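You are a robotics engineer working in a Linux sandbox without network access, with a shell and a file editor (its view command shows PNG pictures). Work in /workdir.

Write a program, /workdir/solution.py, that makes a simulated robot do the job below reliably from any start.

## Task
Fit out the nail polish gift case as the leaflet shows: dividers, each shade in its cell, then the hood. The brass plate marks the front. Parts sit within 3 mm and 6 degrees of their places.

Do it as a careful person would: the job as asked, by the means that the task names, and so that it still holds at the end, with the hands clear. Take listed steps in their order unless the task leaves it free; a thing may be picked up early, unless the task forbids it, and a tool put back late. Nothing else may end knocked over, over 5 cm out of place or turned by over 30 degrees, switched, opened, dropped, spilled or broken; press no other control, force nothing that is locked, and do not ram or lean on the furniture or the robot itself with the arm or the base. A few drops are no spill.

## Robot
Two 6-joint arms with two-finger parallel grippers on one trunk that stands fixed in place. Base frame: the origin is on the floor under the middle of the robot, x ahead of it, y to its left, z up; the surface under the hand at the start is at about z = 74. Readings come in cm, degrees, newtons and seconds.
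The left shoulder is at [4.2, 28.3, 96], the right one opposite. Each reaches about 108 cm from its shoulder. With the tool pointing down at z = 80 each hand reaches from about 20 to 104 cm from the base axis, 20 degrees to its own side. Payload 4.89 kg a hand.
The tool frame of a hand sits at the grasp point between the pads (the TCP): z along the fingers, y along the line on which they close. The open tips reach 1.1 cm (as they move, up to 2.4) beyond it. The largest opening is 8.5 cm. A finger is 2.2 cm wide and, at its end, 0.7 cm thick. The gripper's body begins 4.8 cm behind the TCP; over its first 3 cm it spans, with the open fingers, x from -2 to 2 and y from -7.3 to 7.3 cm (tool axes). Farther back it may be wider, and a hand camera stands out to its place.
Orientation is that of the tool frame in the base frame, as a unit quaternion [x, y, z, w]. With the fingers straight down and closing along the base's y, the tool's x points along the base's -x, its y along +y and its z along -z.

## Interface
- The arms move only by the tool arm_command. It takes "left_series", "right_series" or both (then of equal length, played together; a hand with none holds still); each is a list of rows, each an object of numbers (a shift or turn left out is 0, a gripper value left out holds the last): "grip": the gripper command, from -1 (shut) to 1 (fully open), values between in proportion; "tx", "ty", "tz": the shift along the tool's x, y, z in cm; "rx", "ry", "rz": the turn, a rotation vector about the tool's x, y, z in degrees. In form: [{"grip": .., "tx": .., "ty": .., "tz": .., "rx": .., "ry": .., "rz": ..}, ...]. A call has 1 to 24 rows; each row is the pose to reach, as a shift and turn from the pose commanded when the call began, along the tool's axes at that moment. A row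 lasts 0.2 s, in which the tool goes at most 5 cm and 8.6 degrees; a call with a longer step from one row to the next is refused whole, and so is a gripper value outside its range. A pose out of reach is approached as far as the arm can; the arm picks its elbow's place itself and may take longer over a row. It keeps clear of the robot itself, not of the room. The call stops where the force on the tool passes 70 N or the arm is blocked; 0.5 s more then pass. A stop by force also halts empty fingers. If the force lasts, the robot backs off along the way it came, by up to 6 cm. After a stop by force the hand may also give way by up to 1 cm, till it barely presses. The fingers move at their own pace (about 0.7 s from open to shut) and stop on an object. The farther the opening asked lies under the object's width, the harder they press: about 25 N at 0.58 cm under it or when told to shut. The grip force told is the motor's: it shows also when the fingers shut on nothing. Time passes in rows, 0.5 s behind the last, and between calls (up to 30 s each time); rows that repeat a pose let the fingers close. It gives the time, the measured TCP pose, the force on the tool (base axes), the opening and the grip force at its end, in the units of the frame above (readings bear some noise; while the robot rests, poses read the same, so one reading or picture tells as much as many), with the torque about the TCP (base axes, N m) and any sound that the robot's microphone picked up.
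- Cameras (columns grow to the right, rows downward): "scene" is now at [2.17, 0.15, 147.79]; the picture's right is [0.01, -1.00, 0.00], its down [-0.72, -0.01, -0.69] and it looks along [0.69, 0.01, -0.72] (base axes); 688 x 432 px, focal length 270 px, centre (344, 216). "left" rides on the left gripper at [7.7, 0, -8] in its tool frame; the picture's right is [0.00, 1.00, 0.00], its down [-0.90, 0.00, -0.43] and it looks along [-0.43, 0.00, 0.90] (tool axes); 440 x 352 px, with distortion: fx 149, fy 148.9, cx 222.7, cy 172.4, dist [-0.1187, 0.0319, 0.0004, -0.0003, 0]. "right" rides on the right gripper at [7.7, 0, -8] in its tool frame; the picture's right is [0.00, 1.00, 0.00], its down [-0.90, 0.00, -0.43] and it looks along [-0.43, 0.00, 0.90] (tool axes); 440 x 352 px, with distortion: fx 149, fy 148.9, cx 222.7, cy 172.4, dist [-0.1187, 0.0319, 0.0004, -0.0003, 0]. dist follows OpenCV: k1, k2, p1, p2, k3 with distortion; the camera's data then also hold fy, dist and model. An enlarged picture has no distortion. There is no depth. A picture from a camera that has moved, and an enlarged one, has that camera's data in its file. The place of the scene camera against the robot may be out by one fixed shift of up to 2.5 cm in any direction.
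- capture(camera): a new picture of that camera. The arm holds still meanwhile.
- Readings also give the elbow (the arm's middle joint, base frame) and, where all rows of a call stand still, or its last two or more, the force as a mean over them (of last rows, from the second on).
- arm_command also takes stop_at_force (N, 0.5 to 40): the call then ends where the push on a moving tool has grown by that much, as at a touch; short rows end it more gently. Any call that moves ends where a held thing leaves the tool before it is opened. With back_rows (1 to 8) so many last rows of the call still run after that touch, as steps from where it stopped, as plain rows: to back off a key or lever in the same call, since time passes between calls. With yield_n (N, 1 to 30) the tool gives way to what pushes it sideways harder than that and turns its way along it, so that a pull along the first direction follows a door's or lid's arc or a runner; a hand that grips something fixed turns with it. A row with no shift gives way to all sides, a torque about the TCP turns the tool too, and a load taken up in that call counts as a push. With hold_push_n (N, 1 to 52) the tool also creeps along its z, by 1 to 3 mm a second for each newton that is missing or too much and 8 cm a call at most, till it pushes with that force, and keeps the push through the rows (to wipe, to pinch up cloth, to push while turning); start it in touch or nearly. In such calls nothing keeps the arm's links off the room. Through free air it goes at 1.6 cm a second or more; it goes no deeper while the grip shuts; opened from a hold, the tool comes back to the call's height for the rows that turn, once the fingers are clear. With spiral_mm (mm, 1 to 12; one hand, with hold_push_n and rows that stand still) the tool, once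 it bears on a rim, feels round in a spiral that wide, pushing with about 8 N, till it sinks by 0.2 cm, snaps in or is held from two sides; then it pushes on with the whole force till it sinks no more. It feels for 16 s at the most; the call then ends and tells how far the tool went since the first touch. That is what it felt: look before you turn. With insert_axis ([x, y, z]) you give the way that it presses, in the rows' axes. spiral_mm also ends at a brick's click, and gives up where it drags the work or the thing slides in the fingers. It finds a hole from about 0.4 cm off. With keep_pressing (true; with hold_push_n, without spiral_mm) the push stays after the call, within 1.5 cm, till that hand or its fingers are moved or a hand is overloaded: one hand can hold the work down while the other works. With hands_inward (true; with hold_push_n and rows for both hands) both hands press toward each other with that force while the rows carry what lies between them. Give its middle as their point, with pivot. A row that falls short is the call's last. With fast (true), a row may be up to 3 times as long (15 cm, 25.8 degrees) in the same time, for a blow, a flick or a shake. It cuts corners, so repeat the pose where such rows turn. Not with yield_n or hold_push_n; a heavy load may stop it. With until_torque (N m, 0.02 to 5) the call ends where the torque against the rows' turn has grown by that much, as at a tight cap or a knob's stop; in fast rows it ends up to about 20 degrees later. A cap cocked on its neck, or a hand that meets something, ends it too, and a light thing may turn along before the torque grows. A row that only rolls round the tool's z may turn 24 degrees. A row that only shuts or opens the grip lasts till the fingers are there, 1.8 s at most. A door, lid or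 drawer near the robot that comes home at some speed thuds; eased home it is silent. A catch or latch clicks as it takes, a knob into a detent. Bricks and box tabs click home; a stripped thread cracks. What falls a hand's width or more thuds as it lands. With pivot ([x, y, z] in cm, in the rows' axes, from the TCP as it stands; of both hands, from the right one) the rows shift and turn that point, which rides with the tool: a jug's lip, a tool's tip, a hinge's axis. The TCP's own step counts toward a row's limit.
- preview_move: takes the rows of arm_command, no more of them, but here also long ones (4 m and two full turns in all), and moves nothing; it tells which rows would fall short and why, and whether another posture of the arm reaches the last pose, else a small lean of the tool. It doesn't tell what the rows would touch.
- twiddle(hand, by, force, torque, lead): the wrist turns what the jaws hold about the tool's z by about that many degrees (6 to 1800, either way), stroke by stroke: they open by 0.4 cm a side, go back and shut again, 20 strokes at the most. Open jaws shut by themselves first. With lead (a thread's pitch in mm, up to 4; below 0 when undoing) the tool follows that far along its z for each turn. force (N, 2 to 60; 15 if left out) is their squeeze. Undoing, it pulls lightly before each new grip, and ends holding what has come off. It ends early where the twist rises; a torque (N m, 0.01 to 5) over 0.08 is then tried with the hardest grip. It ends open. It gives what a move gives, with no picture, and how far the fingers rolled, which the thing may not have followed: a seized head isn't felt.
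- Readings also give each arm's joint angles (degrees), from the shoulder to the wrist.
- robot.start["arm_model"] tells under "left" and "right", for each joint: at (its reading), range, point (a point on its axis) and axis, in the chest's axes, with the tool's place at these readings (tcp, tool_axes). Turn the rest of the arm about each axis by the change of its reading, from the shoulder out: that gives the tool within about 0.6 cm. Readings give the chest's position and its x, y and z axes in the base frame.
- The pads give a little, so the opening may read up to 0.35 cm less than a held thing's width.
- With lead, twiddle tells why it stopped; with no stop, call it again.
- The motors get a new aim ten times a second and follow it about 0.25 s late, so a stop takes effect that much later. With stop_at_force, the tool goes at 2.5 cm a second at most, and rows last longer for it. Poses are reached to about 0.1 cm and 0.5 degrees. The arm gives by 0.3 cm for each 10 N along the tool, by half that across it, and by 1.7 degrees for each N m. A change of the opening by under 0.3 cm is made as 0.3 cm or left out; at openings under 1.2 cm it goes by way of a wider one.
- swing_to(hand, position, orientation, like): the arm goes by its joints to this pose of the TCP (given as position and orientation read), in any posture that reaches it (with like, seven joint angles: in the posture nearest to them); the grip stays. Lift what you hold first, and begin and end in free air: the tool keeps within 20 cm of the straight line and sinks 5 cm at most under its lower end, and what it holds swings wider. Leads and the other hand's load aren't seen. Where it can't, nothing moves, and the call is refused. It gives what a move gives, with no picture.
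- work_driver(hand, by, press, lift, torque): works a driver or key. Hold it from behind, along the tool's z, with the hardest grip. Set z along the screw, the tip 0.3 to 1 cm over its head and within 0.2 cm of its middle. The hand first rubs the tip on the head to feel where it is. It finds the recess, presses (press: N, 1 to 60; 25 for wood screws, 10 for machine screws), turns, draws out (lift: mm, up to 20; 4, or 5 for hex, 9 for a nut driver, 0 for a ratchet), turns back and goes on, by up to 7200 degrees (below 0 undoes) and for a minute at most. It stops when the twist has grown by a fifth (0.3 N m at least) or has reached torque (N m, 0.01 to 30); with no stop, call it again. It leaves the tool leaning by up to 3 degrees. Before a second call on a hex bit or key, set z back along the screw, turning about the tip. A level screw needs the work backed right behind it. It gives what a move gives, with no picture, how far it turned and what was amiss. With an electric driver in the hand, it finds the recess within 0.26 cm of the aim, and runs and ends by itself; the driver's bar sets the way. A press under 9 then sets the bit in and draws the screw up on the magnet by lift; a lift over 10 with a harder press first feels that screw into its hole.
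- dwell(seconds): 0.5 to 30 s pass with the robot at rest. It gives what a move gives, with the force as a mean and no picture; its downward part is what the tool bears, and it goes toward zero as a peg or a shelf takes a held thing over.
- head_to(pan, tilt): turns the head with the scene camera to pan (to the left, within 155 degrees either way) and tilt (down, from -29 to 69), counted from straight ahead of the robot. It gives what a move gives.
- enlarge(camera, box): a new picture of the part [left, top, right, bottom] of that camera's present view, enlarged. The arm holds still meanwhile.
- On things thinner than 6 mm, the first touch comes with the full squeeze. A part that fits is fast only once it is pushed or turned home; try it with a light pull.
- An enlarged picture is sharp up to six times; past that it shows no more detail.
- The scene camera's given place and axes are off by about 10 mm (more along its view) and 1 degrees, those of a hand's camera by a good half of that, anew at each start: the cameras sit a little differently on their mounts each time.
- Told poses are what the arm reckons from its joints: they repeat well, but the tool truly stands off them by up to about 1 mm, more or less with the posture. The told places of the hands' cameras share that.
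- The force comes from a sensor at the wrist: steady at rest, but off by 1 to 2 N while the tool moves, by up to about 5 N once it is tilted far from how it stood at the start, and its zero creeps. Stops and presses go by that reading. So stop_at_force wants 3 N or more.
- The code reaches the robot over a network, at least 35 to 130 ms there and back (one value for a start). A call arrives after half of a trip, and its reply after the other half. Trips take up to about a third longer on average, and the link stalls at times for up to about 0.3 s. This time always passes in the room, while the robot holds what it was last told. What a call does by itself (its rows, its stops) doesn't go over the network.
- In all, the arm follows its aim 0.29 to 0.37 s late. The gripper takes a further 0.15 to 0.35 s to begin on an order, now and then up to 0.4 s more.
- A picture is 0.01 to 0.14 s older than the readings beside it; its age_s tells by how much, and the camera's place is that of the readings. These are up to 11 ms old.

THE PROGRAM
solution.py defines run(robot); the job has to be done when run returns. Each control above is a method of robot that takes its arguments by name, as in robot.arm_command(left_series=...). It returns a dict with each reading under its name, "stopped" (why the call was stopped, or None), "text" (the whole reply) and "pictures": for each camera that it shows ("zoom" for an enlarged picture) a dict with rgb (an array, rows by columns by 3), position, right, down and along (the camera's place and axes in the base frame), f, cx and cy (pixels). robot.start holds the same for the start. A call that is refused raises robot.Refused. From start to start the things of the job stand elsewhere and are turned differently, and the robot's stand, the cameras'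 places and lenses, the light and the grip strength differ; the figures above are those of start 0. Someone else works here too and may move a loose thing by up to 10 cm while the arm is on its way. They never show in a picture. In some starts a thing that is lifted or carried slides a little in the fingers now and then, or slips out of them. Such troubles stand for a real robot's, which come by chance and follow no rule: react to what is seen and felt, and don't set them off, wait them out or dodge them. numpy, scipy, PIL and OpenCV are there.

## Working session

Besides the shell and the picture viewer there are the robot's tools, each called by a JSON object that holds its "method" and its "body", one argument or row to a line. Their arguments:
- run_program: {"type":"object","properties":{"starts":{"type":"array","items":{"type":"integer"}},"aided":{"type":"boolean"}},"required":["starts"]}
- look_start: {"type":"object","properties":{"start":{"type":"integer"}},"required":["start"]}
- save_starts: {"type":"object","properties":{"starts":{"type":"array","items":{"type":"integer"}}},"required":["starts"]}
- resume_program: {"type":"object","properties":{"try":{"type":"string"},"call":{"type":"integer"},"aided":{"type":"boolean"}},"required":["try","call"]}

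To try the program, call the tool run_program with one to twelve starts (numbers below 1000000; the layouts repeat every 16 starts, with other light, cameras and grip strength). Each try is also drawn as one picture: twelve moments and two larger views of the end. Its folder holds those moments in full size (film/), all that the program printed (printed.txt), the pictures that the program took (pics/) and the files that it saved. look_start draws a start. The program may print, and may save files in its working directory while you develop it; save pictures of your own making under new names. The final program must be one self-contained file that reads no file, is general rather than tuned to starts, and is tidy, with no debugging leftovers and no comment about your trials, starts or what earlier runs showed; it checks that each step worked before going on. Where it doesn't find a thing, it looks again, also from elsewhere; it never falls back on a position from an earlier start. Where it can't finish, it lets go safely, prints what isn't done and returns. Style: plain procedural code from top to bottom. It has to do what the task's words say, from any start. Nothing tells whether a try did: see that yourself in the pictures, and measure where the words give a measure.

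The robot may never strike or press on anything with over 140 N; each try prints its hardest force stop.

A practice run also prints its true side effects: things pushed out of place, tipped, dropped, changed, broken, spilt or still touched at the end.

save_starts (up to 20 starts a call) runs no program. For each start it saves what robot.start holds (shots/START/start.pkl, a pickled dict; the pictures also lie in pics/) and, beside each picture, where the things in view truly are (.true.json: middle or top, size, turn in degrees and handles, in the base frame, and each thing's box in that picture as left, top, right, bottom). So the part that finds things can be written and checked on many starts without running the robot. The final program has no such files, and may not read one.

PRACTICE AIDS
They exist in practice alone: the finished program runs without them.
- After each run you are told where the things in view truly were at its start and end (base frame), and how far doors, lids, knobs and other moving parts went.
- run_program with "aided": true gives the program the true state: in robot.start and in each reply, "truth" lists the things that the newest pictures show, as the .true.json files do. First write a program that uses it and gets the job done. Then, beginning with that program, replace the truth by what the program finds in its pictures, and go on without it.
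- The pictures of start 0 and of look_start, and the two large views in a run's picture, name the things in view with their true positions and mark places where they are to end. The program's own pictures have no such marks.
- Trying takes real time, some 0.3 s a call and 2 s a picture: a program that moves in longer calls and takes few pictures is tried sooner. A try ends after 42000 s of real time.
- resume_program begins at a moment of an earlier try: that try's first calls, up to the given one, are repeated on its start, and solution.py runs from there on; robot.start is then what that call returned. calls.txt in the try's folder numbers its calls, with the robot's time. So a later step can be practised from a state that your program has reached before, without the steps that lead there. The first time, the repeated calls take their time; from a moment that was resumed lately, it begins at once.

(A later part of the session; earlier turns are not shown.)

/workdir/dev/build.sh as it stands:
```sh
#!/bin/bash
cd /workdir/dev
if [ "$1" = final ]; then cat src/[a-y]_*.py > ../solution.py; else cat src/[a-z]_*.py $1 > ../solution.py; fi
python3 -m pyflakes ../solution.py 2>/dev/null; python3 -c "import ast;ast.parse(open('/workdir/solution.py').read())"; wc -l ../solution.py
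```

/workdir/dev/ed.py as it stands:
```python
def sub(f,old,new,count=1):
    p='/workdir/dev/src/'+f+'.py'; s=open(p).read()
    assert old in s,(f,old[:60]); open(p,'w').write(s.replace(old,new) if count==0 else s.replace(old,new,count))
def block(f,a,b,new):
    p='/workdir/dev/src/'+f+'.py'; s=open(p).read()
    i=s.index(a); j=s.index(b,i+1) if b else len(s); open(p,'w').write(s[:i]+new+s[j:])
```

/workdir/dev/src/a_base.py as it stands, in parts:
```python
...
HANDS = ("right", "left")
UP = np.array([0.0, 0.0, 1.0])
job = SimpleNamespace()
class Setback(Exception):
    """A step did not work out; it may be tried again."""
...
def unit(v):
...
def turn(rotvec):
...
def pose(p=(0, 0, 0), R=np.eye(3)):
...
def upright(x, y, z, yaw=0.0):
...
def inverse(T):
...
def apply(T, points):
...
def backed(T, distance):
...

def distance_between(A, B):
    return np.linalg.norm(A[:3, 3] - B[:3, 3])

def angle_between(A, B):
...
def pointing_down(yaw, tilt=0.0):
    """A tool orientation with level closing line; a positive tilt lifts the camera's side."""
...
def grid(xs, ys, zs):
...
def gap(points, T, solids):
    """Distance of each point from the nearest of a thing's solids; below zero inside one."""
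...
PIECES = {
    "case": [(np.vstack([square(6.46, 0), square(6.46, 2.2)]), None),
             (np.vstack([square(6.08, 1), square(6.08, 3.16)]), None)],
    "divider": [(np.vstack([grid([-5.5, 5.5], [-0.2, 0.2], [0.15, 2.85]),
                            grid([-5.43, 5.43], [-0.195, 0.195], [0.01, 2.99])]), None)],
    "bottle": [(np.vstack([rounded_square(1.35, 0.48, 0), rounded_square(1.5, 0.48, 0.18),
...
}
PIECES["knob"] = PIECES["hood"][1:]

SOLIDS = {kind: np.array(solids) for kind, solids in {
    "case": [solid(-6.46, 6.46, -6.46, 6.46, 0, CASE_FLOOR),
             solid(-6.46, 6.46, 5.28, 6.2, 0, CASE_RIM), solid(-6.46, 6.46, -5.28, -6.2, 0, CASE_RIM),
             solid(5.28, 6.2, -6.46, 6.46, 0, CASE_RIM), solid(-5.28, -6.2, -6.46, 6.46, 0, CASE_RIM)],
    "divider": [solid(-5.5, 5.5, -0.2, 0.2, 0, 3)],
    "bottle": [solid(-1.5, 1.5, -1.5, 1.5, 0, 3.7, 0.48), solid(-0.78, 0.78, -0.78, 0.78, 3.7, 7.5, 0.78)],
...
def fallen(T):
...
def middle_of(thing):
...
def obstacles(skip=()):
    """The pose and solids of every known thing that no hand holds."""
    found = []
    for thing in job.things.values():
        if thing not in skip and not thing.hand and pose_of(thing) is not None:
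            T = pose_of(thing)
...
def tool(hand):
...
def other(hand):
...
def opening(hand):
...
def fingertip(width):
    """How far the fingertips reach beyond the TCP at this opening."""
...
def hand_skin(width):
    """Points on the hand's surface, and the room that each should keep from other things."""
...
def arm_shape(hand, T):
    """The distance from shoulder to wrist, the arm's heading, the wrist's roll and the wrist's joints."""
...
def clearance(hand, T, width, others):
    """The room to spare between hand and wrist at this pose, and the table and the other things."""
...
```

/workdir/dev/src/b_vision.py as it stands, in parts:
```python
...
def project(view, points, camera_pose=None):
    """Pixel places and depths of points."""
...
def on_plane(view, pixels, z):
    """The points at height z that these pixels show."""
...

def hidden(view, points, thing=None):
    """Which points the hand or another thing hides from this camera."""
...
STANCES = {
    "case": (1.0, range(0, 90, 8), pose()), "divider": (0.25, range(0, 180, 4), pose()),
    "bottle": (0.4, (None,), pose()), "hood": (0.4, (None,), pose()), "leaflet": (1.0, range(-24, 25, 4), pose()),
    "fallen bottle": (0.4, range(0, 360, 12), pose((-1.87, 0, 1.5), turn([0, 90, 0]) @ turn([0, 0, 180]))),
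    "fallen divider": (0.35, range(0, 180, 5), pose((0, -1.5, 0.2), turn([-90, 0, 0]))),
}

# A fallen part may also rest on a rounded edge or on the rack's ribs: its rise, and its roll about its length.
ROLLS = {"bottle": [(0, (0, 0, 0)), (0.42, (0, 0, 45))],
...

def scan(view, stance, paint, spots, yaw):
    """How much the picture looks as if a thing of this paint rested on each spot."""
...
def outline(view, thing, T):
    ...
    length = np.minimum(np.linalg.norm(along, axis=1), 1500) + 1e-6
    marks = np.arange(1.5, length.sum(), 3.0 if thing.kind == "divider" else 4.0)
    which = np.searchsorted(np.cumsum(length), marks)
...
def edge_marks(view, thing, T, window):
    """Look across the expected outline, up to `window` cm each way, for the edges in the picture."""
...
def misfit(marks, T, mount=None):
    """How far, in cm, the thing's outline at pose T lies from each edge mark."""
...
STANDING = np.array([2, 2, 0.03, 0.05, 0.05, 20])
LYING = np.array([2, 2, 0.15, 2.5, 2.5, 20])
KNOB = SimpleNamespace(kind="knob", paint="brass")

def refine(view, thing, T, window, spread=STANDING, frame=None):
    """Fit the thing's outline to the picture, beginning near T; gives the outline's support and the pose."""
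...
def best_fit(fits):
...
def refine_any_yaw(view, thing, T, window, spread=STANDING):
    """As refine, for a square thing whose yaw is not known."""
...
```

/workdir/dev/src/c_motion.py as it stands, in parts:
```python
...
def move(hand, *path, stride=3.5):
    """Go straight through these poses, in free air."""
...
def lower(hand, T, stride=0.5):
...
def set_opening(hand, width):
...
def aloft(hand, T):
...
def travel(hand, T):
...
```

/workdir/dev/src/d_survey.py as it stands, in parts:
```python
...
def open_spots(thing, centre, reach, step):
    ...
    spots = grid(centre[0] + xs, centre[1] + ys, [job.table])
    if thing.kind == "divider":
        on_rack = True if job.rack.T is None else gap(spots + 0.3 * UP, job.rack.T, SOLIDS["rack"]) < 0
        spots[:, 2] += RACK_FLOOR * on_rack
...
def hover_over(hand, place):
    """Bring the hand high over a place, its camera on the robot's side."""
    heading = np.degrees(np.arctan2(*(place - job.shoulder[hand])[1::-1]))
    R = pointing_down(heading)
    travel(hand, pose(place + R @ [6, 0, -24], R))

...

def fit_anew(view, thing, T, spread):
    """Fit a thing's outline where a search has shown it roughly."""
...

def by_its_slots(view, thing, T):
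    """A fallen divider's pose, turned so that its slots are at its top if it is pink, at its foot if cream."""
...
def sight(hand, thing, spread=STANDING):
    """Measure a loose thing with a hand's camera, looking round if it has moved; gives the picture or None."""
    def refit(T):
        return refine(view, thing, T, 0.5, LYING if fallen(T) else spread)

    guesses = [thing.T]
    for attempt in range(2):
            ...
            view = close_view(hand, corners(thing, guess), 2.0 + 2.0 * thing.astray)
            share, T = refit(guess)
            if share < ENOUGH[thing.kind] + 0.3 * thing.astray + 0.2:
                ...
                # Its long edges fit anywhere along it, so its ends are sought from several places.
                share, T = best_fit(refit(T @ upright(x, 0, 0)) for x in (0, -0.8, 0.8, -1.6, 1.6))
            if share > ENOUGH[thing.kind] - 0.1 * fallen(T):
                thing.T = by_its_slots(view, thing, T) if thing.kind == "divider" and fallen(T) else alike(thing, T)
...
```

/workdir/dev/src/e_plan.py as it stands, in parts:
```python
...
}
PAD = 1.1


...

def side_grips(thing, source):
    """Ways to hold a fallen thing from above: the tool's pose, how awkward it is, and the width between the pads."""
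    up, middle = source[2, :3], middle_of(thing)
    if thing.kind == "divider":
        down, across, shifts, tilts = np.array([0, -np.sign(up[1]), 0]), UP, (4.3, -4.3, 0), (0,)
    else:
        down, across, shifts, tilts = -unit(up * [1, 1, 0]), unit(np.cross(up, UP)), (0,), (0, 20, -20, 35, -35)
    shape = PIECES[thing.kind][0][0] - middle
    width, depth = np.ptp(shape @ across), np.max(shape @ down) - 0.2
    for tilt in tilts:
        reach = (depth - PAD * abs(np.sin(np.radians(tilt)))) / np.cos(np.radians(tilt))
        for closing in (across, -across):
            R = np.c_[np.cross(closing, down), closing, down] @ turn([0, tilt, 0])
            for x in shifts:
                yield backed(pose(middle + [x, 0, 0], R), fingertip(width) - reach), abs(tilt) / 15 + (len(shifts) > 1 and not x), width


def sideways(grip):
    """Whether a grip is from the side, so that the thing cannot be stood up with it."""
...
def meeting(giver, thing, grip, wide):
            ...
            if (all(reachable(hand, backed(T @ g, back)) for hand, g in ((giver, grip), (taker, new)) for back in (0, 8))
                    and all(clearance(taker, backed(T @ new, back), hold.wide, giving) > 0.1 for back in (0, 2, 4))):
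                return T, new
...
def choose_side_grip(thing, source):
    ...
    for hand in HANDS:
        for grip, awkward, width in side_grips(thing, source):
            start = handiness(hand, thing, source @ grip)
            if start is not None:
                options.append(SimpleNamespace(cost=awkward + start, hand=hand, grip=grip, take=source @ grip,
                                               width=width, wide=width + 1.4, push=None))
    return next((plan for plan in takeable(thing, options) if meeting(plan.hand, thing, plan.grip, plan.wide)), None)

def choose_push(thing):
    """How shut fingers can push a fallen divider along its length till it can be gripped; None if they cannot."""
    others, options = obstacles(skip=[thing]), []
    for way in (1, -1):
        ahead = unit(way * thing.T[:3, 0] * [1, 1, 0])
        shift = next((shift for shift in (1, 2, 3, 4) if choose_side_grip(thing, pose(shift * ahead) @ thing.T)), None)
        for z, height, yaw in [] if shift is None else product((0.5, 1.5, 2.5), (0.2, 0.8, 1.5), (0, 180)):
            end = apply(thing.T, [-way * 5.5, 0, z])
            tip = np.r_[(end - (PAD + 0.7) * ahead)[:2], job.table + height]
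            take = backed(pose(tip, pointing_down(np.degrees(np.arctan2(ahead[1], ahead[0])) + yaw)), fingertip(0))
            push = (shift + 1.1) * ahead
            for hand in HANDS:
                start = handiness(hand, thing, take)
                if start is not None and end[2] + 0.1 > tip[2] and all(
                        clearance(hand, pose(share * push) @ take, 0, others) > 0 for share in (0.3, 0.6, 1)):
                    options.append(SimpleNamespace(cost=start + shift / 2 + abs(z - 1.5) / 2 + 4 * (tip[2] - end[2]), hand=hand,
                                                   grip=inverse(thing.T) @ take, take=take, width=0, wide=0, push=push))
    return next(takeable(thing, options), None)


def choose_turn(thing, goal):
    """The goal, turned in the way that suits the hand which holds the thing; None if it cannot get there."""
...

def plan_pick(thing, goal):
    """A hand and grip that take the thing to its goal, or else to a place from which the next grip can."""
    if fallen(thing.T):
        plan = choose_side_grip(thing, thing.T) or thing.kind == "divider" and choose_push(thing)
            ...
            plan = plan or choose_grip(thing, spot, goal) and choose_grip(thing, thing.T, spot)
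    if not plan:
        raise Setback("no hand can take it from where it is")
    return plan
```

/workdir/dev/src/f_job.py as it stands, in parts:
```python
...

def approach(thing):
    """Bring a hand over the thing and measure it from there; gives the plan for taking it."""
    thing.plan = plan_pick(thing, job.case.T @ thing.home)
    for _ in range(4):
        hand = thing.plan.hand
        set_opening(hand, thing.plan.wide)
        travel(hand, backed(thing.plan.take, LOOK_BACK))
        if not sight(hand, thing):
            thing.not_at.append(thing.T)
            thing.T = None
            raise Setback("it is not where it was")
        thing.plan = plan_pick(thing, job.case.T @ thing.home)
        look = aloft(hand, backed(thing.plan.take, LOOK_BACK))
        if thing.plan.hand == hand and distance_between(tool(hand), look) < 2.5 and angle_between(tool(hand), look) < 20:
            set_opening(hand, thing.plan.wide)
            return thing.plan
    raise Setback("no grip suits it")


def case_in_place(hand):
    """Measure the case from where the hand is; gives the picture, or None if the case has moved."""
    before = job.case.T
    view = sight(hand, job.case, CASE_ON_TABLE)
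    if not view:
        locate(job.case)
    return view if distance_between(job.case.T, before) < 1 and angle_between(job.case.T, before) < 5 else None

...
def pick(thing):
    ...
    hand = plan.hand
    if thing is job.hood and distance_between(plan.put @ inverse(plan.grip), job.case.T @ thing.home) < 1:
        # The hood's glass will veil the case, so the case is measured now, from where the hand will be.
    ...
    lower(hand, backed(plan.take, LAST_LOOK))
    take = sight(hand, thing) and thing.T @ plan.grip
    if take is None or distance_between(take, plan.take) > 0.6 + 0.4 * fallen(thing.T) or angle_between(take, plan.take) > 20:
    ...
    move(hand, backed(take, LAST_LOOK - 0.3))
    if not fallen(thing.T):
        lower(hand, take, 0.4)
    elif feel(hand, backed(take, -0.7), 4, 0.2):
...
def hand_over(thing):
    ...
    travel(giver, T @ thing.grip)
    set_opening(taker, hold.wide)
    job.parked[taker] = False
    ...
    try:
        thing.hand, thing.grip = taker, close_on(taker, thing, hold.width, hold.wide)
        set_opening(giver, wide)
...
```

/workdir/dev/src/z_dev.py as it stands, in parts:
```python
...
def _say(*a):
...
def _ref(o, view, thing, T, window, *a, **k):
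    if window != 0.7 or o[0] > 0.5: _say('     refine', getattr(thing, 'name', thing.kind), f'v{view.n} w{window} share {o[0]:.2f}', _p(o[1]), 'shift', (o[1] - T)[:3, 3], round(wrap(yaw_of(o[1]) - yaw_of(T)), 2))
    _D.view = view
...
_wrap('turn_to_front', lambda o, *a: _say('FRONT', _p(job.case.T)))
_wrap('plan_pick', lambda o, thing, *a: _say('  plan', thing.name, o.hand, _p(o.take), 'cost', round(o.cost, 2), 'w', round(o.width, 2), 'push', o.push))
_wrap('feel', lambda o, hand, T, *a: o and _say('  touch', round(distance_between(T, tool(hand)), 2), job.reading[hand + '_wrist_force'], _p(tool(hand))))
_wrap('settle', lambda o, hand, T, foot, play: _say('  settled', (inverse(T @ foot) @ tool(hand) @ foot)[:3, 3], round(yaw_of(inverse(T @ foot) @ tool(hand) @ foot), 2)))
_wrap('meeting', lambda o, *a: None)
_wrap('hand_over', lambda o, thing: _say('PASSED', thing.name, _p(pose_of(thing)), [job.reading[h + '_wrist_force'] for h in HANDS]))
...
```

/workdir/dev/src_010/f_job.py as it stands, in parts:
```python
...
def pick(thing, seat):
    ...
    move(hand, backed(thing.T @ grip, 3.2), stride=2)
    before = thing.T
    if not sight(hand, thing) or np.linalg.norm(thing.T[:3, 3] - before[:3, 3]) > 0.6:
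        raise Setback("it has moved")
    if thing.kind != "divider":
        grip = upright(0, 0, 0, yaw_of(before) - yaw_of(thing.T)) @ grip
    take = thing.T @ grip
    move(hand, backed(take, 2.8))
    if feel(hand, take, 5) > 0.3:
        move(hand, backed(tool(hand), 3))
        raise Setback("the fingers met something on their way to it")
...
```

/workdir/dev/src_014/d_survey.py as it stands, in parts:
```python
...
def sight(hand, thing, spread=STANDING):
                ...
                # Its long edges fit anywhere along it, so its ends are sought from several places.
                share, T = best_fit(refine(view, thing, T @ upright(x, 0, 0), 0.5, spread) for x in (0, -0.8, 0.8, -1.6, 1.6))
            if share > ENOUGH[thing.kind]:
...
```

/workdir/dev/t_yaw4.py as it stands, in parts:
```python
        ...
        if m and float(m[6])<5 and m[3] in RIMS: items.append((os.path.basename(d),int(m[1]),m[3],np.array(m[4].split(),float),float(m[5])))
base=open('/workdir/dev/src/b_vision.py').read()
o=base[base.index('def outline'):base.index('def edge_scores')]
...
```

```bash
cd /workdir/runs/016_start19 && sed -n '/INJECT/,$p' dev.txt | grep -vE "refine|TRUE held|settled|REL|grip foot" | head -70 | cut -c1-170; grep -n "moved clear hood" dev.txt
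```

```text
[61 t106] INJECT back pink divider [-0.43  0.96  0.   -1.73  0.    3.62]
[66 t113] BEGIN back pink divider right
[67 t116] PRINT back pink divider: it has slipped out of the fingers
[67 t116] BEGIN back pink divider None
[67 t116]   plan back pink divider right [ 70.47 -31.78  78.38] yaw 90.05 tilt 10.00 cost 1.23 w 0.4 push None
[70 t122]    TRUE moved pink divider [ 65.6 -32.3  74.2] -102.0 90 from [ 74.5 -32.   76.1]
[70 t122]      scan divider rose v70 0.69 [ 66.82 -34.03  74.03] yaw 76.00 tilt 0.00
[70 t122]      scan fallen divider rose v70 0.88 [ 67.55 -32.46  74.23] yaw 80.00 tilt 90.00
[70 t122]   sight right back pink divider True [ 67.1  -32.54  74.67] yaw -104.90 tilt 81.18
[70 t122] PRINT back pink divider: no hand can take it from where it is
[70 t122] BEGIN back pink divider None
[70 t122] PRINT back pink divider: no hand can take it from where it is
[70 t122] BEGIN back pink divider None
[70 t122] PRINT back pink divider: no hand can take it from where it is
[70 t122] BEGIN front pink divider None
[70 t122]   plan front pink divider right [ 74.36 -31.71  78.37] yaw 88.00 tilt 10.00 cost 0.44 w 0.4 push None
[72 t124]   sight right front pink divider True [ 74.53 -31.99  74.64] yaw 90.09 tilt 0.00
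[72 t124]   plan front pink divider right [ 74.53 -31.77  78.38] yaw 90.09 tilt 10.00 cost 0.43 w 0.4 push None
[74 t127]   sight right front pink divider True [ 74.52 -32.01  74.65] yaw 90.13 tilt 0.00
[77 t132]   closed 0.4 35.5 [-0.5, -0.2, 1.2]
[78 t134] INJECT front pink divider [-0.39 -0.66  0.    7.12  0.    4.43]
[83 t141] BEGIN front pink divider right
[84 t145] PRINT front pink divider: it has slipped out of the fingers
[84 t145] BEGIN front pink divider None
[84 t145]   plan front pink divider right [ 74.52 -32.23  78.39] yaw -89.87 tilt 10.00 cost 1.23 w 0.4 push None
[88 t155]    TRUE moved pink divider [ 76.3 -32.3  75.2] -90.0 110 from [ 65.6 -32.3  74.2]
[88 t155]      scan divider rose v88 0.74 [ 75.34 -32.47  74.63] yaw 88.00 tilt 0.00
[88 t155]      scan fallen divider rose v88 0.94 [ 77.57 -31.86  74.83] yaw 90.00 tilt 90.00
[88 t155]   sight right front pink divider True [ 74.77 -32.21  75.44] yaw 114.33 tilt 86.24
[88 t155]   plan front pink divider right [ 76.24 -39.52  77.9 ] yaw -90.18 tilt 0.00 cost 1.67 w 0 push [ 0.01  4.1  -0.  ]
[91 t159]    TRUE moved clear hood [ 83.7 -56.5  78.4] -67.0 0 from [ 84.6 -51.1  78.4]
[91 t159]      scan divider rose v91 0.75 [ 75.24 -32.25  74.63] yaw 92.00 tilt 0.00
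[91 t159]      scan fallen divider rose v91 1.00 [ 77.74 -32.25  74.83] yaw 90.00 tilt 90.00
[91 t159]   sight right front pink divider True [ 74.83 -32.2   75.91] yaw 89.09 tilt 68.06
[91 t159]   plan front pink divider right [ 75.28 -24.9   77.9 ] yaw -89.89 tilt 0.00 cost 1.58 w 0 push [ 0.01 -5.1  -0.  ]
[93 t161]    TRUE moved clear hood [ 83.2 -59.7  78.4] -68.0 0 from [ 83.7 -56.5  78.4]
[93 t161]      scan divider rose v93 0.35 [ 76.82 -28.72  74.63] yaw 128.00 tilt 0.00
[93 t161]      scan fallen divider rose v93 0.34 [ 77.71 -28.14  74.83] yaw 95.00 tilt 90.00
[93 t161]   sight right front pink divider True [ 74.83 -32.16  76.06] yaw 81.18 tilt 73.00
[93 t161]   plan front pink divider right [ 75.3  -24.86  77.9 ] yaw -89.92 tilt 0.00 cost -0.09 w 0 push [ 0.01 -5.1  -0.  ]
[95 t165]      scan divider rose v95 0.00 None
[95 t165]      scan fallen divider rose v95 0.00 None
[95 t165]   sight right front pink divider True [ 77.72 -31.39  76.01] yaw 85.98 tilt 75.13
[95 t165] PRINT front pink divider: it has moved
[95 t165] BEGIN front pink divider None
[95 t165]   plan front pink divider right [ 75.02 -24.21  77.9 ] yaw -87.73 tilt 0.00 cost -1.61 w 0 push [ 0.2 -5.1 -0. ]
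[97 t167]      scan divider rose v97 0.33 [ 76.25 -27.48  74.63] yaw 120.00 tilt 0.00
[97 t167]      scan fallen divider rose v97 0.33 [ 77.06 -26.74  74.83] yaw 150.00 tilt 90.00
[97 t167]   sight right front pink divider True [ 74.81 -31.96  76.78] yaw 94.15 tilt 70.49
[97 t167]   plan front pink divider right [ 75.27 -39.26  77.9 ] yaw -90.10 tilt 0.00 cost -1.91 w 0 push [ 0.01  4.1  -0.  ]
[99 t170]      scan divider rose v99 0.73 [ 75.16 -32.25  74.63] yaw 92.00 tilt 0.00
[99 t170]      scan fallen divider rose v99 1.00 [ 77.7  -32.18  74.83] yaw 90.00 tilt 90.00
[99 t170]   sight right front pink divider True [ 74.79 -32.18  75.87] yaw 90.66 tilt 69.84
[99 t170]   plan front pink divider right [ 75.27 -24.88  77.9 ] yaw -90.04 tilt 0.00 cost 2.92 w 0 push [-0.  -5.1  0. ]
[101 t172]      scan divider rose v101 0.37 [ 76.8  -28.59  74.63] yaw 128.00 tilt 0.00
[101 t172]      scan fallen divider rose v101 0.37 [ 77.85 -27.71  74.83] yaw 95.00 tilt 90.00
[101 t172]   sight right front pink divider True [ 74.8  -32.13  76.01] yaw 77.83 tilt 72.76
[101 t172]   plan front pink divider right [ 75.32 -24.83  77.9 ] yaw -90.33 tilt 0.00 cost 0.73 w 0 push [-0.03 -5.1  -0.  ]
[103 t176]      scan divider rose v103 0.00 None
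[103 t176]      scan fallen divider rose v103 0.00 None
[103 t176]   sight right front pink divider True [ 77.82 -31.34  76.07] yaw 85.79 tilt 77.12
[103 t176] PRINT front pink divider: it has moved
[103 t176] BEGIN front pink divider None
[103 t176]   plan front pink divider right [ 74.94 -24.22  77.9 ] yaw -86.51 tilt 0.00 cost -0.53 w 0 push [ 0.31 -5.09 -0.  ]
[105 t178]      scan divider rose v105 0.33 [ 76.96 -27.96  74.63] yaw 120.00 tilt 0.00
[105 t178]      scan fallen divider rose v105 0.33 [ 77.08 -26.66  74.83] yaw 150.00 tilt 90.00
[105 t178]   sight right front pink divider True [ 74.76 -31.86  76.92] yaw 91.88 tilt 70.36
[105 t178]   plan front pink divider right [ 75.2  -39.17  77.9 ] yaw -90.29 tilt 0.00 cost -1.15 w 0 push [ 0.02  4.1  -0.  ]
[107 t181]      scan divider rose v107 0.72 [ 75.13 -32.1   74.63] yaw 92.00 tilt 0.00
[107 t181]      scan fallen divider rose v107 1.00 [ 77.65 -32.25  74.83] yaw 90.00 tilt 90.00
189:[91 t159]    TRUE moved clear hood [ 83.7 -56.5  78.4] -67.0 0 from [ 84.6 -51.1  78.4]
205:[93 t161]    TRUE moved clear hood [ 83.2 -59.7  78.4] -68.0 0 from [ 83.7 -56.5  78.4]
```

```bash
cd /workdir/dev && sed -n 84,94p ../runs/016_start19/calls.txt | cut -c1-200; cat > t.py <<'E'
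from t_base import *
ims=[]
for n in (70,88,91,93):
    v=load('016_start19',n); ims.append(cv2.resize(raw('016_start19',n),(440,352)))
    print(n,tool('right')[:3,3],job.reading['right_wrist_force'],'lowest',apply(tool('right'),hand_skin(opening('right'))[0])[:,2].min().round(1),job.reading['right_elbow'],arm_shape('right',tool('right'))[3][:,2])
cv2.imwrite('a.png',np.hstack(ims))
E
OMP_NUM_THREADS=1 python3 t.py
```

```text
84 144.7 s arm_command
85 146.3 s arm_command
86 151.2 s arm_command
87 155.1 s arm_command
88 155.2 s enlarge
89 157.1 s arm_command
90 158.6 s arm_command
91 158.7 s enlarge
92 161.3 s arm_command
93 161.4 s enlarge
94 165.0 s arm_command
70 [ 70.46 -30.69  86.4 ] [-0.9, 0.0, 0.0] lowest 83.9 [28.39, -40.6, 132.09] [110.22 110.29 110.29]
88 [ 74.44 -33.31  86.39] [-0.8, 0.7, 0.5] lowest 83.8 [29.9, -44.54, 131.1] [110.21 110.44 110.44]
91 [ 76.3  -39.52  86.18] [0.2, 0.7, -0.7] lowest 83.8 [31.1, -45.31, 130.21] [110.38 110.42 110.42]
93 [ 75.29 -24.91  86.13] [-0.3, -0.6, 0.3] lowest 83.8 [31.8, -39.88, 129.69] [110.33 110.29 110.29]
```

View /workdir/dev/a.png

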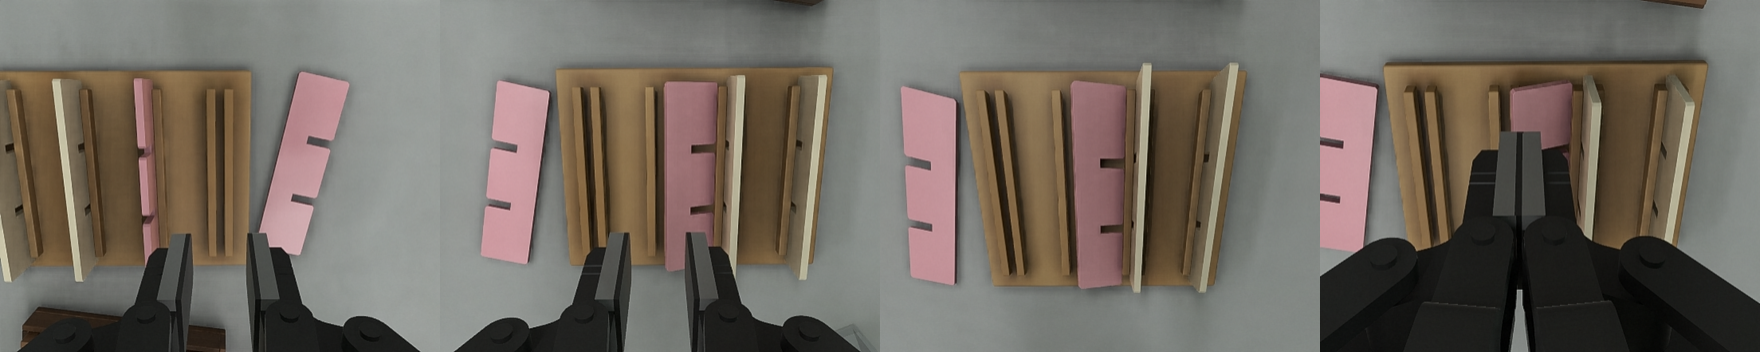

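```bash
cd /workdir/dev && grep -h "moved clear hood" ../runs/015_start19/dev.txt | cut -c1-120
cat > e.py <<'E'
from ed import *
block('b_vision', '# A fallen part may also', 'def scan', '''# The height of a fallen part's middle and its roll: flat on the table, then on a rounded edge or on the rack.
RESTS = {"bottle": [(1.5, 0), (1.92, 45)],
         "divider": [(0.2, 0), (0.5, 10), (0.5, -10), (1.25, 20), (1.25, -20), (1.0, 0), (1.5, 0)]}


''')
sub('b_vision', 'LYING = np.array([2, 2, 0.15, 2.5, 2.5, 20])', 'LEANING = np.array([2, 2, 0.05, 2, 1.5, 20])')
block('d_survey', 'def fit_anew', 'def by_its_slots', '''def fit_fallen(view, thing, T):
    """Fit the outline of a thing that lies about at T, in each way that it may rest; flat is the likeliest."""
    rest, middle = STANCES["fallen " + thing.kind][2][:3, :3], middle_of(thing)
    along = T[:3, :3] @ rest[0]
    pixel = project(view, apply(T, middle))[0]
    fits = []
    for height, roll in RESTS[thing.kind]:
        frame = upright(*on_plane(view, [pixel], job.table + height)[0], np.degrees(np.arctan2(along[1], along[0])))
        start = frame @ pose(R=turn([roll, 0, 0]) @ rest) @ pose(-middle)
        share, seen = refine(view, thing, start, 1.0, LEANING if fits else STANDING, frame)
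        fits.append((share - 0.06 * bool(fits), seen))
    return best_fit(fits)


def fit_anew(view, thing, T, spread):
    """Fit a thing's outline where a search has shown it roughly."""
    if fallen(T):
        return fit_fallen(view, thing, T)
    if thing.kind in ("bottle", "hood"):
        return refine_any_yaw(view, thing, T, 0.7, spread)
    return refine(view, thing, T, 0.5 if thing.kind == "divider" else 1.0, spread)


''')
sub('d_survey', '''    def refit(T):
        return refine(view, thing, T, 0.5, LYING if fallen(T) else spread)

''', '')
sub('d_survey', 'share, T = refit(guess)', 'share, T = fit_fallen(view, thing, guess) if fallen(guess) else refine(view, thing, guess, 0.5, spread)')
sub('d_survey', '''            if thing.kind == "divider":
                # Its''', '''            if thing.kind == "divider" and not fallen(T):
                # Its''')
sub('d_survey', 'best_fit(refit(T @ upright(x, 0, 0)) for x', 'best_fit(refine(view, thing, T @ upright(x, 0, 0), 0.5, spread) for x')
sub('d_survey', 'ENOUGH[thing.kind] - 0.1 * fallen(T)', 'ENOUGH[thing.kind] - 0.12 * fallen(T)')
sub('d_survey', 'np.degrees(np.arctan2(along[1], along[0]))', 'bearing(along)')
sub('d_survey', '''    heading = np.degrees(np.arctan2(*(place - job.shoulder[hand])[1::-1]))
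    R = pointing_down(heading)
''', '''    R = pointing_down(bearing(place - job.shoulder[hand]))
''')
sub('a_base', 'def distance_between', '''def bearing(direction):
    return np.degrees(np.arctan2(direction[1], direction[0]))


def distance_between''')
block('e_plan', 'def side_grips', 'def sideways', '''def side_grips(thing, source):
    """Ways to take a fallen thing from above: the tool's pose, how awkward it is, and the width between the pads."""
    along = source[:3, 0 if thing.kind == "divider" else 2]
    shape = apply(source, PIECES[thing.kind][0][0])
    width = np.ptp(shape @ unit(np.cross(along, UP)))
    # A divider is taken with the camera on the side of its longer part, where the fingers do not hide it.
    ways = [(4.3, 0), (2.7, 0), (0, 0)] if thing.kind == "divider" else [(0, tilt) for tilt in (0, 20, -20, 35, -35)]
    for (shift, tilt), side in product(ways, (1, -1)):
        pads = apply(source, middle_of(thing)) + side * shift * along
        floor = max(job.table, pads[2] - np.ptp(shape[:, 2]) / 2)
        reach = (pads[2] - floor - 0.2 - PAD * abs(np.sin(np.radians(tilt)))) / np.cos(np.radians(tilt))
        take = backed(pose(pads, pointing_down(bearing(side * along), tilt)), fingertip(width) - reach)
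        yield take, abs(tilt) / 15 + abs(shift - ways[0][0]) / 3, width


''')
sub('e_plan', '''        for grip, awkward, width in side_grips(thing, source):
            start = handiness(hand, thing, source @ grip)
            if start is not None:
                options.append(SimpleNamespace(cost=awkward + start, hand=hand, grip=grip, take=source @ grip,
''', '''        for take, awkward, width in side_grips(thing, source):
            start = handiness(hand, thing, take)
            if start is not None:
                options.append(SimpleNamespace(cost=awkward + start, hand=hand, grip=inverse(source) @ take, take=take,
''')
sub('e_plan', 'for z, height, yaw in [] if shift is None else product((0.5, 1.5, 2.5), (0.2, 0.8, 1.5), (0, 180)):', 'for z, height in [] if shift is None else product((0.5, 1.5, 2.5), (0.2, 0.8, 1.5)):')
sub('e_plan', 'pointing_down(np.degrees(np.arctan2(ahead[1], ahead[0])) + yaw)', 'pointing_down(bearing(-ahead))')
sub('e_plan', '''    if not plan:
        raise Setback("no hand can take it from where it is")
    return plan
''', '''    return plan or None
''')
sub('e_plan', 'def plan_pick(thing, goal):\n    """A hand and grip that take the thing to its goal, or else to a place from which the next grip can."""\n', 'def plan_pick(thing):\n    """A hand and grip that take the thing to its seat, or else to a place from which the next grip can; or None."""\n    goal = job.case.T @ thing.home\n')
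sub('e_plan', 'clearance(taker, backed(T @ new, back), hold.wide, giving)', 'clearance(taker, backed(T @ new, back), PASSING_WIDTH, giving)')
sub('e_plan', 'PAD = 1.1\n', 'PAD, PASSING_WIDTH = 1.1, 3.6\n')
sub('f_job', 'set_opening(taker, hold.wide)', 'set_opening(taker, PASSING_WIDTH)')
sub('f_job', 'close_on(taker, thing, hold.width, hold.wide)', 'close_on(taker, thing, hold.width, PASSING_WIDTH)')
block('f_job', 'def approach', 'def case_in_place', '''def approach(thing):
    """Bring a hand over the thing and measure it from there; gives the plan for taking it."""
    plan = thing.plan = plan_pick(thing)
    for _ in range(4):
        if plan:
            hand = plan.hand
            set_opening(hand, plan.wide)
            travel(hand, backed(plan.take, LOOK_BACK))
        else:
            hand = "left" if thing.T[1, 3] > 0 else "right"
            hover_over(hand, thing.T[:3, 3])
        if not sight(hand, thing):
            thing.not_at.append(thing.T)
            thing.T = None
            raise Setback("it is not where it was")
        plan = thing.plan = plan_pick(thing)
        if not plan:
            raise Setback("no hand can take it from where it is")
        look = aloft(hand, backed(plan.take, LOOK_BACK))
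        if plan.hand == hand and distance_between(tool(hand), look) < 2.5 and angle_between(tool(hand), look) < 20:
            set_opening(hand, plan.wide)
            return plan
    raise Setback("no grip suits it")


''')
block('f_job', '    take = sight(hand, thing) and', '    if not fallen(thing.T):', '''    before = thing.T
    if not sight(hand, thing) or distance_between(thing.T, before) > 0.6 or angle_between(thing.T, before) > 20:
        raise Setback("it has moved")
    if plan.push is not None:
        push_clear(thing, plan)
        return
    take = plan.take if fallen(before) else thing.T @ plan.grip
    move(hand, backed(take, LAST_LOOK - 0.3))
''')
sub('f_job', '''    if not fallen(thing.T):
        lower(hand, take, 0.4)''', '''    if not fallen(before):
        lower(hand, take, 0.4)''')
sub('z_dev', "_wrap('plan_pick', lambda o, thing, *a: _say(", "_wrap('plan_pick', lambda o, thing, *a: o and _say(")
E
python3 e.py && cat > t.py <<'E'
from t_base import *
import t_base
def show(p,th):
    if not p: print('  none'); return
    print('  ',p.hand,'take',p.take[:3,3],'x',p.take[:3,0],'cost',round(p.cost,2),'w',round(p.width,2),'push',p.push)
    if p.push is None:
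        T,new=meeting(p.hand,th,p.grip,p.wide)
        for h,g in ((p.hand,p.grip),(other(p.hand),new)):
            P=T@g; s=arm_shape(h,P); print('      ',h,P[:3,3],'z',P[:3,2],'x',P[:3,0],'span',round(s[0]),'roll',round(s[2]))
D=STANCES['fallen divider'][2];B=STANCES['fallen bottle'][2]
for run,ns,name,g in (('016_start19',(70,88,91),'back pink divider',upright(65.8,-32,74.05,80)@D),('016_start19',(88,91,99),'front pink divider',upright(76,-32,74.65,90)@D),('013_start19',(70,78),'back pink divider',upright(72.3,-31.5,74.65,-90)@D),('013_start28',(191,),'orange polish',upright(81.4,9,74.05,108)@B),('012_start18',(216,218),'green polish',upright(60.6,20.4,74.05,-48)@B)):
  for n in ns:
    v=load(run,n); job.blocked=[]; th=job.things[name]; th.home=pose(); th.T=g; th.astray=True; th.not_at=[]; th.failed=[]
    vars(t_base)['close_view']=lambda *a: v; vars(t_base)['wide_view']=lambda *a: v
    ok=sight(v.camera,th); print(run,n,bool(ok),apply(th.T,middle_of(th)),th.T[2,:3],round(fit_fallen(v,th,th.T)[0],2))
  p=plan_pick(th); show(p,th)
  if p and p.push is not None:
        th.T=pose(p.push-0.7*unit(p.push))@th.T; show(plan_pick(th),th)
E
OMP_NUM_THREADS=1 python3 t.py
```

```text
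[391 t692]    TRUE moved clear hood [ 77.5 -15.5  80.6] -98.0 0 from [ 84.6 -51.1  78.4]
016_start19 70 True [ 65.67 -32.23  74.52] [-0.01 -0.99 -0.17] 0.9
016_start19 88 True [ 65.66 -32.26  74.51] [ 0.01 -0.99 -0.16] 0.83
016_start19 91 True [ 65.64 -32.27  74.52] [ 0.02 -0.99 -0.15] 0.84
   right take [ 66.27 -24.93  76.6 ] x [-0.22 -0.98  0.  ] cost 1.52 w 0 push [-0.46 -2.05 -0.  ]
   right take [ 64.4  -37.83  76.56] x [0.22 0.98 0.  ] cost 0.1 w 3.0 push None
       right [54.76 -3.23 97.35] z [-0.32  0.69 -0.65] x [0.91 0.42 0.  ] span 54 roll -156
       left [57.6   1.56 97.39] z [ 0.32 -0.69 -0.65] x [-0.91 -0.41 -0.01] span 42 roll 49
016_start19 88 True [ 76.28 -32.2   74.24] [-0. -1. -0.] 0.89
016_start19 91 True [ 76.22 -32.19  75.31] [-0.   -0.93 -0.36] 0.82
016_start19 99 True [ 76.2  -32.18  75.32] [ 0.01 -0.94 -0.34] 0.77
   right take [ 75.26 -39.48  77.9 ] x [0. 1. 0.] cost 1.81 w 0 push [ 0.   5.1 -0. ]
   right take [ 76.21 -23.48  77.09] x [-0. -1.  0.] cost 1.5 w 2.93 push None
       right [54.72 -3.14 97.04] z [-0.35  0.74 -0.57] x [0.91 0.42 0.  ] span 54 roll -151
       left [57.28  1.55 97.23] z [ 0.35 -0.74 -0.57] x [-0.91 -0.42 -0.01] span 40 roll 52
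013_start19 70 True [ 72.27 -31.56  74.26] [ 0. -1. -0.] 0.87
013_start19 78 True [ 72.29 -31.51  75.35] [ 0.01 -0.97 -0.24] 0.89
   right take [ 71.33 -38.8   77.91] x [-0.  1.  0.] cost 1.23 w 0 push [-0.   3.1 -0. ]
   right take [ 72.28 -24.81  77.25] x [ 0. -1.  0.] cost 1.45 w 2.99 push None
       right [54.74 -3.18 97.21] z [-0.33  0.71 -0.62] x [0.91 0.42 0.  ] span 54 roll -154
       left [57.58  1.61 97.33] z [ 0.33 -0.71 -0.62] x [-0.91 -0.42 -0.01] span 41 roll 50
013_start28 191 True [81.32  9.09 75.98] [ 0.7  -0.71 -0.01] 0.58
   left take [81.32  9.09 76.5 ] x [ 0.2  -0.98  0.  ] cost 1.12 w 3.84 push None
       left [58.    0.37 96.42] z [ 0.   -0.71 -0.7 ] x [ 0.   -0.7   0.71] span 49 roll 106
       right [58.   -3.87 99.89] z [-0.    0.71 -0.7 ] x [-0.    0.7   0.71] span 49 roll -101
012_start18 216 True [60.87 20.6  75.53] [ 1.  0. -0.] 0.77
012_start18 218 True [60.86 20.65 75.52] [ 1.  0. -0.] 0.72
   left take [60.86 20.65 76.56] x [ 0.55 -0.84  0.  ] cost 0.38 w 3.0 push None
       left [58.    0.73 96.76] z [ 0.   -0.71 -0.71] x [ 0.    0.71 -0.71] span 49 roll -74
       right [58.   -3.85 99.88] z [-0.    0.71 -0.71] x [-0.   -0.71 -0.71] span 49 roll 78
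```

```bash
cd /workdir/dev && cat > t.py <<'E'
from t_base import *
import t_base
D=STANCES['fallen divider'][2]
ims=[]
for n in (70,91):
    v=load('016_start19',n); th=job.things['back pink divider']; th.T=None
    g=upright(65.65,-32.25,job.table,78)@D
    s,T=refine(v,th,g,1.0); m=edge_marks(v,th,T,0.2); r=misfit(m,T)
    print(n,round(s,2),apply(T,middle_of(th)),job.table)
    for name,sel in (('x+',m.points[:,0]>5.4),('x-',m.points[:,0]<-5.4),('top',m.points[:,2]>2.84),('foot',m.points[:,2]<0.16)):
        print('   ',name,sel.sum(),np.round(np.median(r[sel]),3),'y',np.round(m.points[sel,1].mean(),2))
    im=overlay(v,[(th,T)],3); p=project(v,apply(T,middle_of(th)))[0]*3; x0=int(np.clip(p[0]-220,0,im.shape[1]-440)); ims.append(im[100:900,x0:x0+440])
cv2.imwrite('a.png',np.hstack(ims))
E
OMP_NUM_THREADS=1 python3 t.py
```

```text
70 0.57 [ 65.63 -32.25  74.22] 74.02978192920372
    x+ 8 -0.01 y -0.2
    x- 18 -0.003 y -0.17
    top 59 0.003 y -0.2
    foot 55 0.057 y 0.19
91 0.6 [ 65.61 -32.23  74.23] 74.02978192920372
    x+ 21 -0.0 y -0.17
    x- 16 -0.002 y -0.19
    top 60 0.001 y -0.2
    foot 65 0.155 y 0.18
```

```bash
cd /workdir/dev && cat > e.py <<'E'
from ed import *
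sub('a_base', '''PIECES["knob"] = PIECES["hood"][1:]
''', '''PIECES["knob"] = PIECES["hood"][1:]
PIECES["face"] = [(grid([-5.5, 5.5], [-0.2], [0, 3]), None)]
''')
sub('a_base', '''    found = []
    for thing in job.things.values():
        if thing not in skip and''', '''    found, skipped = [], [thing.name for thing in skip]
    for thing in job.things.values():
        if thing.name not in skipped and''')
sub('b_vision', 'def hidden(view, points, thing=None):', 'def hidden(view, points, thing):')
sub('b_vision', 'KNOB = SimpleNamespace(kind="knob", paint="brass")', 'KNOB = SimpleNamespace(name="hood", kind="knob", paint="brass")')
block('d_survey', 'def fit_fallen', 'def fit_anew', '''def rests_there(thing, T, flat):
    """Whether a fallen divider could lie at T: not sunk in the rack's board and, unless flat, borne by the rack."""
    if thing.kind != "divider" or job.rack.T is None:
        return True
    points = apply(T, grid(np.linspace(-5.5, 5.5, 9), [0], [0, 1.5, 3]))
    return gap(points, job.rack.T, SOLIDS["rack"][:1]).min() > -0.15 - 0.1 * (not flat) and (
        flat or gap(points, job.rack.T, SOLIDS["rack"]).min() < 0.3)


def fit_fallen(view, thing, T):
    """Fit the outline of a thing that lies about at T, in each way that it may rest; flat is the likeliest."""
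    rest, middle = STANCES["fallen " + thing.kind][2][:3, :3], middle_of(thing)
    pixel = project(view, apply(T, middle))[0]
    # A divider's thin sides may lie in shadow, and then only its upper face shows.
    shapes = [thing] + [SimpleNamespace(name=thing.name, kind="face", paint=thing.paint)] * (thing.kind == "divider")
    fits = []
    for shape, (height, roll) in product(shapes, RESTS[thing.kind]):
        flat = height == RESTS[thing.kind][0][0]
        frame = upright(*on_plane(view, [pixel], job.table + height)[0], bearing(T[:3, :3] @ rest[0]))
        start = frame @ pose(R=turn([roll, 0, 0]) @ rest) @ pose(-middle)
        share, seen = refine(view, shape, start, 1.0, STANDING if flat else LEANING, frame)
        fits.append((share - 0.06 * (not flat) - 0.35 * (not rests_there(thing, seen, flat)), seen))
    return best_fit(fits)


''')
sub('b_vision', '3.0 if thing.kind == "divider" else 4.0', '3.0 if thing.kind in ("divider", "face") else 4.0')
sub('z_dev', "if window != 0.7 or o[0] > 0.5: _say(", "if (window != 0.7 or o[0] > 0.5) and not fallen(T): _say(")
sub('z_dev', "_wrap('meeting', lambda o, *a: None)", "_wrap('fit_fallen', lambda o, view, thing, T: _say('     fallen', f'v{view.n} {o[0]:.2f}', apply(o[1], middle_of(thing)), o[1][2, :3]))")
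E
python3 e.py && cat > t_fall.py <<'E'
from t_base import *
import t_base
D=STANCES['fallen divider'][2];B=STANCES['fallen bottle'][2]
for run,ns,name,g in (('016_start19',(70,88,91),'back pink divider',upright(65.8,-32,74.05,80)@D),('016_start19',(88,91,99),'front pink divider',upright(76,-32,74.65,90)@D),('013_start19',(70,78),'back pink divider',upright(72.3,-31.5,74.65,-90)@D)):
  for n in ns:
    v=load(run,n); job.blocked=[]; th=job.things[name]; th.home=pose(); th.T=g; th.astray=True; th.not_at=[]; th.failed=[]
    vars(t_base)['close_view']=lambda *a: v; vars(t_base)['wide_view']=lambda *a: v
    t=time.time(); ok=sight(v.camera,th); print(run,n,bool(ok),apply(th.T,middle_of(th)),th.T[2,:3],round(fit_fallen(v,th,th.T)[0],2),round(time.time()-t,1))
E
OMP_NUM_THREADS=1 python3 t_fall.py; ./build.sh x_drop.py
```

```text
016_start19 70 True [ 65.67 -32.23  74.52] [-0.01 -0.99 -0.17] 0.9 1.5
016_start19 88 True [ 65.75 -32.24  74.53] [ 0.02 -1.   -0.06] 0.87 1.6
016_start19 91 True [ 65.64 -32.27  74.52] [ 0.02 -0.99 -0.15] 0.84 1.7
016_start19 88 True [ 76.26 -32.22  75.31] [-0.   -0.95  0.31] 0.88 1.6
016_start19 91 True [ 76.17 -32.19  75.34] [ 0.   -0.95 -0.3 ] 0.85 1.7
016_start19 99 True [ 76.15 -32.18  75.32] [ 0.01 -0.96 -0.27] 0.78 1.6
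013_start19 70 True [ 72.23 -31.5   75.53] [-0.01 -1.   -0.03] 0.87 1.6
013_start19 78 True [ 72.29 -31.51  75.35] [ 0.01 -0.97 -0.24] 0.89 1.7
1769 ../solution.py
```

```bash
cd /workdir/dev && cat > e.py <<'E'
from ed import *
sub('b_vision', '''    marks = np.arange(1.5, length.sum(), 3.0 if thing.kind in ("divider", "face") else 4.0)
''', '''    if thing.kind in ("divider", "face"):
        # Only a lying divider's ends show how it is rolled, so they count for more.
        length *= np.where(fallen(T) & (np.abs(last - first)[:, 0] < 1), 4, 1.33)
    marks = np.arange(1.5, length.sum(), 4.0)
''')
block('e_plan', 'def choose_push', 'def choose_turn', '''def choose_push(thing):
    """How the fingertips can push a fallen divider along its length till it can be gripped; None if they cannot."""
    others, options, width = obstacles(skip=[thing]), [], 1.2
    for way in (1, -1):
        ahead = unit(way * thing.T[:3, 0] * [1, 1, 0])
        shift = next((shift for shift in (1, 2, 3, 4) if choose_side_grip(thing, pose(shift * ahead) @ thing.T)), None)
        end = apply(thing.T, grid([-way * 5.5], [0], [1.5, 0.3, 2.7]))
        for i, height in [] if shift is None else product(range(3), (0.2, 0.8, 1.5)):
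            tip = np.r_[(end[i] - (PAD + 0.7) * ahead)[:2], job.table + height]
            take, push = backed(pose(tip, pointing_down(bearing(-ahead))), fingertip(width)), (shift + 1.1) * ahead
            for hand in HANDS:
                start = handiness(hand, thing, take)
                if start is not None and end[:, 2].max() + 0.1 > tip[2] and all(
                        clearance(hand, pose(share * push) @ take, width, others) > 0 for share in (0.3, 0.6, 1)):
                    options.append(SimpleNamespace(cost=start + shift / 2 + 4 * height + (i > 0), hand=hand, take=take,
                                                   width=width, wide=width, push=push))
    return next(takeable(thing, options), None)


''')
sub('f_job', 'if thing is job.hood and distance_between(plan.put', 'if thing is job.hood and distance_between(plan.put')
E
python3 e.py; OMP_NUM_THREADS=1 python3 t_fall.py; ./build.sh x_drop.py
```

```text
016_start19 70 True [ 65.73 -32.24  74.53] [-0.03 -1.   -0.08] 0.88 1.9
016_start19 88 True [ 65.74 -32.24  74.52] [ 0.03 -1.   -0.06] 0.85 2.1
016_start19 91 True [ 65.75 -32.29  74.49] [ 0.04 -1.   -0.05] 0.83 2.2
016_start19 88 True [ 76.18 -32.22  75.32] [ 0.02 -0.97 -0.26] 0.87 1.9
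016_start19 91 True [ 76.17 -32.18  75.35] [ 0.01 -0.95 -0.31] 0.88 2.1
016_start19 99 True [ 76.2  -32.18  75.33] [ 0.01 -0.94 -0.34] 0.81 2.1
013_start19 70 True [ 72.22 -31.51  75.33] [-0.01 -0.94 -0.33] 0.89 2.1
013_start19 78 True [ 72.18 -31.5   75.34] [ 0.02 -0.96 -0.26] 0.84 2.2
1771 ../solution.py
```

{"method": "run_program", "body": {
  "starts": [19],
  "aided": true
}}

```text
start 19: the program ran to its end; ended at 509 s after 244 calls; force stops 0; side effects: none; picture: runs/017_start19/film.png
truly, at the start (base frame, cm): gift case middle [77.5, -15.5, 75.6], turned 172.0 degrees; pink divider middle [70.5, -32.0, 76.1], turned -90.0 degrees; pink divider middle [74.5, -32.0, 76.1], turned -90.0 degrees; cream divider middle [78.5, -32.0, 76.1], turned -90.0 degrees; cream divider middle [82.5, -32.0, 76.1], turned -90.0 degrees; red polish bottle middle [79.3, 0.8, 77.7], turned -103.0 degrees; orange polish bottle middle [67.9, 6.7, 77.7], turned 50.0 degrees; yellow polish bottle middle [74.7, 9.5, 77.7], turned 167.0 degrees; pink polish bottle middle [59.8, 7.0, 77.7], turned 144.0 degrees; white polish bottle middle [93.3, -23.8, 77.7], turned -118.0 degrees; green polish bottle middle [61.4, -12.8, 77.7], turned 150.0 degrees; purple polish bottle middle [67.6, 0.5, 77.7], turned -17.0 degrees; blue polish bottle middle [83.2, 17.2, 77.7], turned -129.0 degrees; teal polish bottle middle [102.1, 4.6, 77.7], turned -72.0 degrees; clear hood middle [84.6, -51.1, 78.4], turned -66.0 degrees
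truly, at the end (base frame, cm): gift case middle [77.5, -15.5, 75.6], turned 172.0 degrees; pink divider middle [77.3, -17.3, 76.1], turned 172.0 degrees; pink divider middle [77.5, -36.3, 76.1], turned -84.0 degrees; cream divider middle [78.5, -36.3, 76.1], turned -90.0 degrees; cream divider middle [82.5, -32.0, 76.1], turned -90.0 degrees; red polish bottle middle [79.3, 0.8, 77.7], turned -103.0 degrees; orange polish bottle middle [67.9, 6.7, 77.7], turned 50.0 degrees; yellow polish bottle middle [74.7, 9.5, 77.7], turned 167.0 degrees; pink polish bottle middle [59.8, 7.0, 77.7], turned 144.0 degrees; white polish bottle middle [93.3, -23.8, 77.7], turned -118.0 degrees; green polish bottle middle [61.4, -12.8, 77.7], turned 150.0 degrees; purple polish bottle middle [67.6, 0.5, 77.7], turned -17.0 degrees; blue polish bottle middle [83.2, 17.2, 77.7], turned -129.0 degrees; teal polish bottle middle [102.1, 4.6, 77.7], turned -72.0 degrees; clear hood middle [84.6, -51.1, 78.4], turned -66.0 degrees
back pink divider: it has slipped out of the fingers
front pink divider: it has slipped out of the fingers
front pink divider: the fingers did not shut on it
front pink divider: the fingers did not shut on it
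front pink divider: the fingers did not shut on it
front pink divider: the fingers did not shut on it
front pink divider: the fingers did not shut on it
front pink divider: the fingers did not shut on it
front pink divider: the fingers did not shut on it
front pink divider: the fingers did not shut on it
front pink divider: the fingers did not shut on it
front pink divider: it has moved
front pink divider: the fingers did not shut on it
Not done: front pink divider, left cream divider, right cream divider, yellow polish, orange polish, red polish, green polish, white polish, pink polish, teal polish, blue polish, purple polish, hood
```

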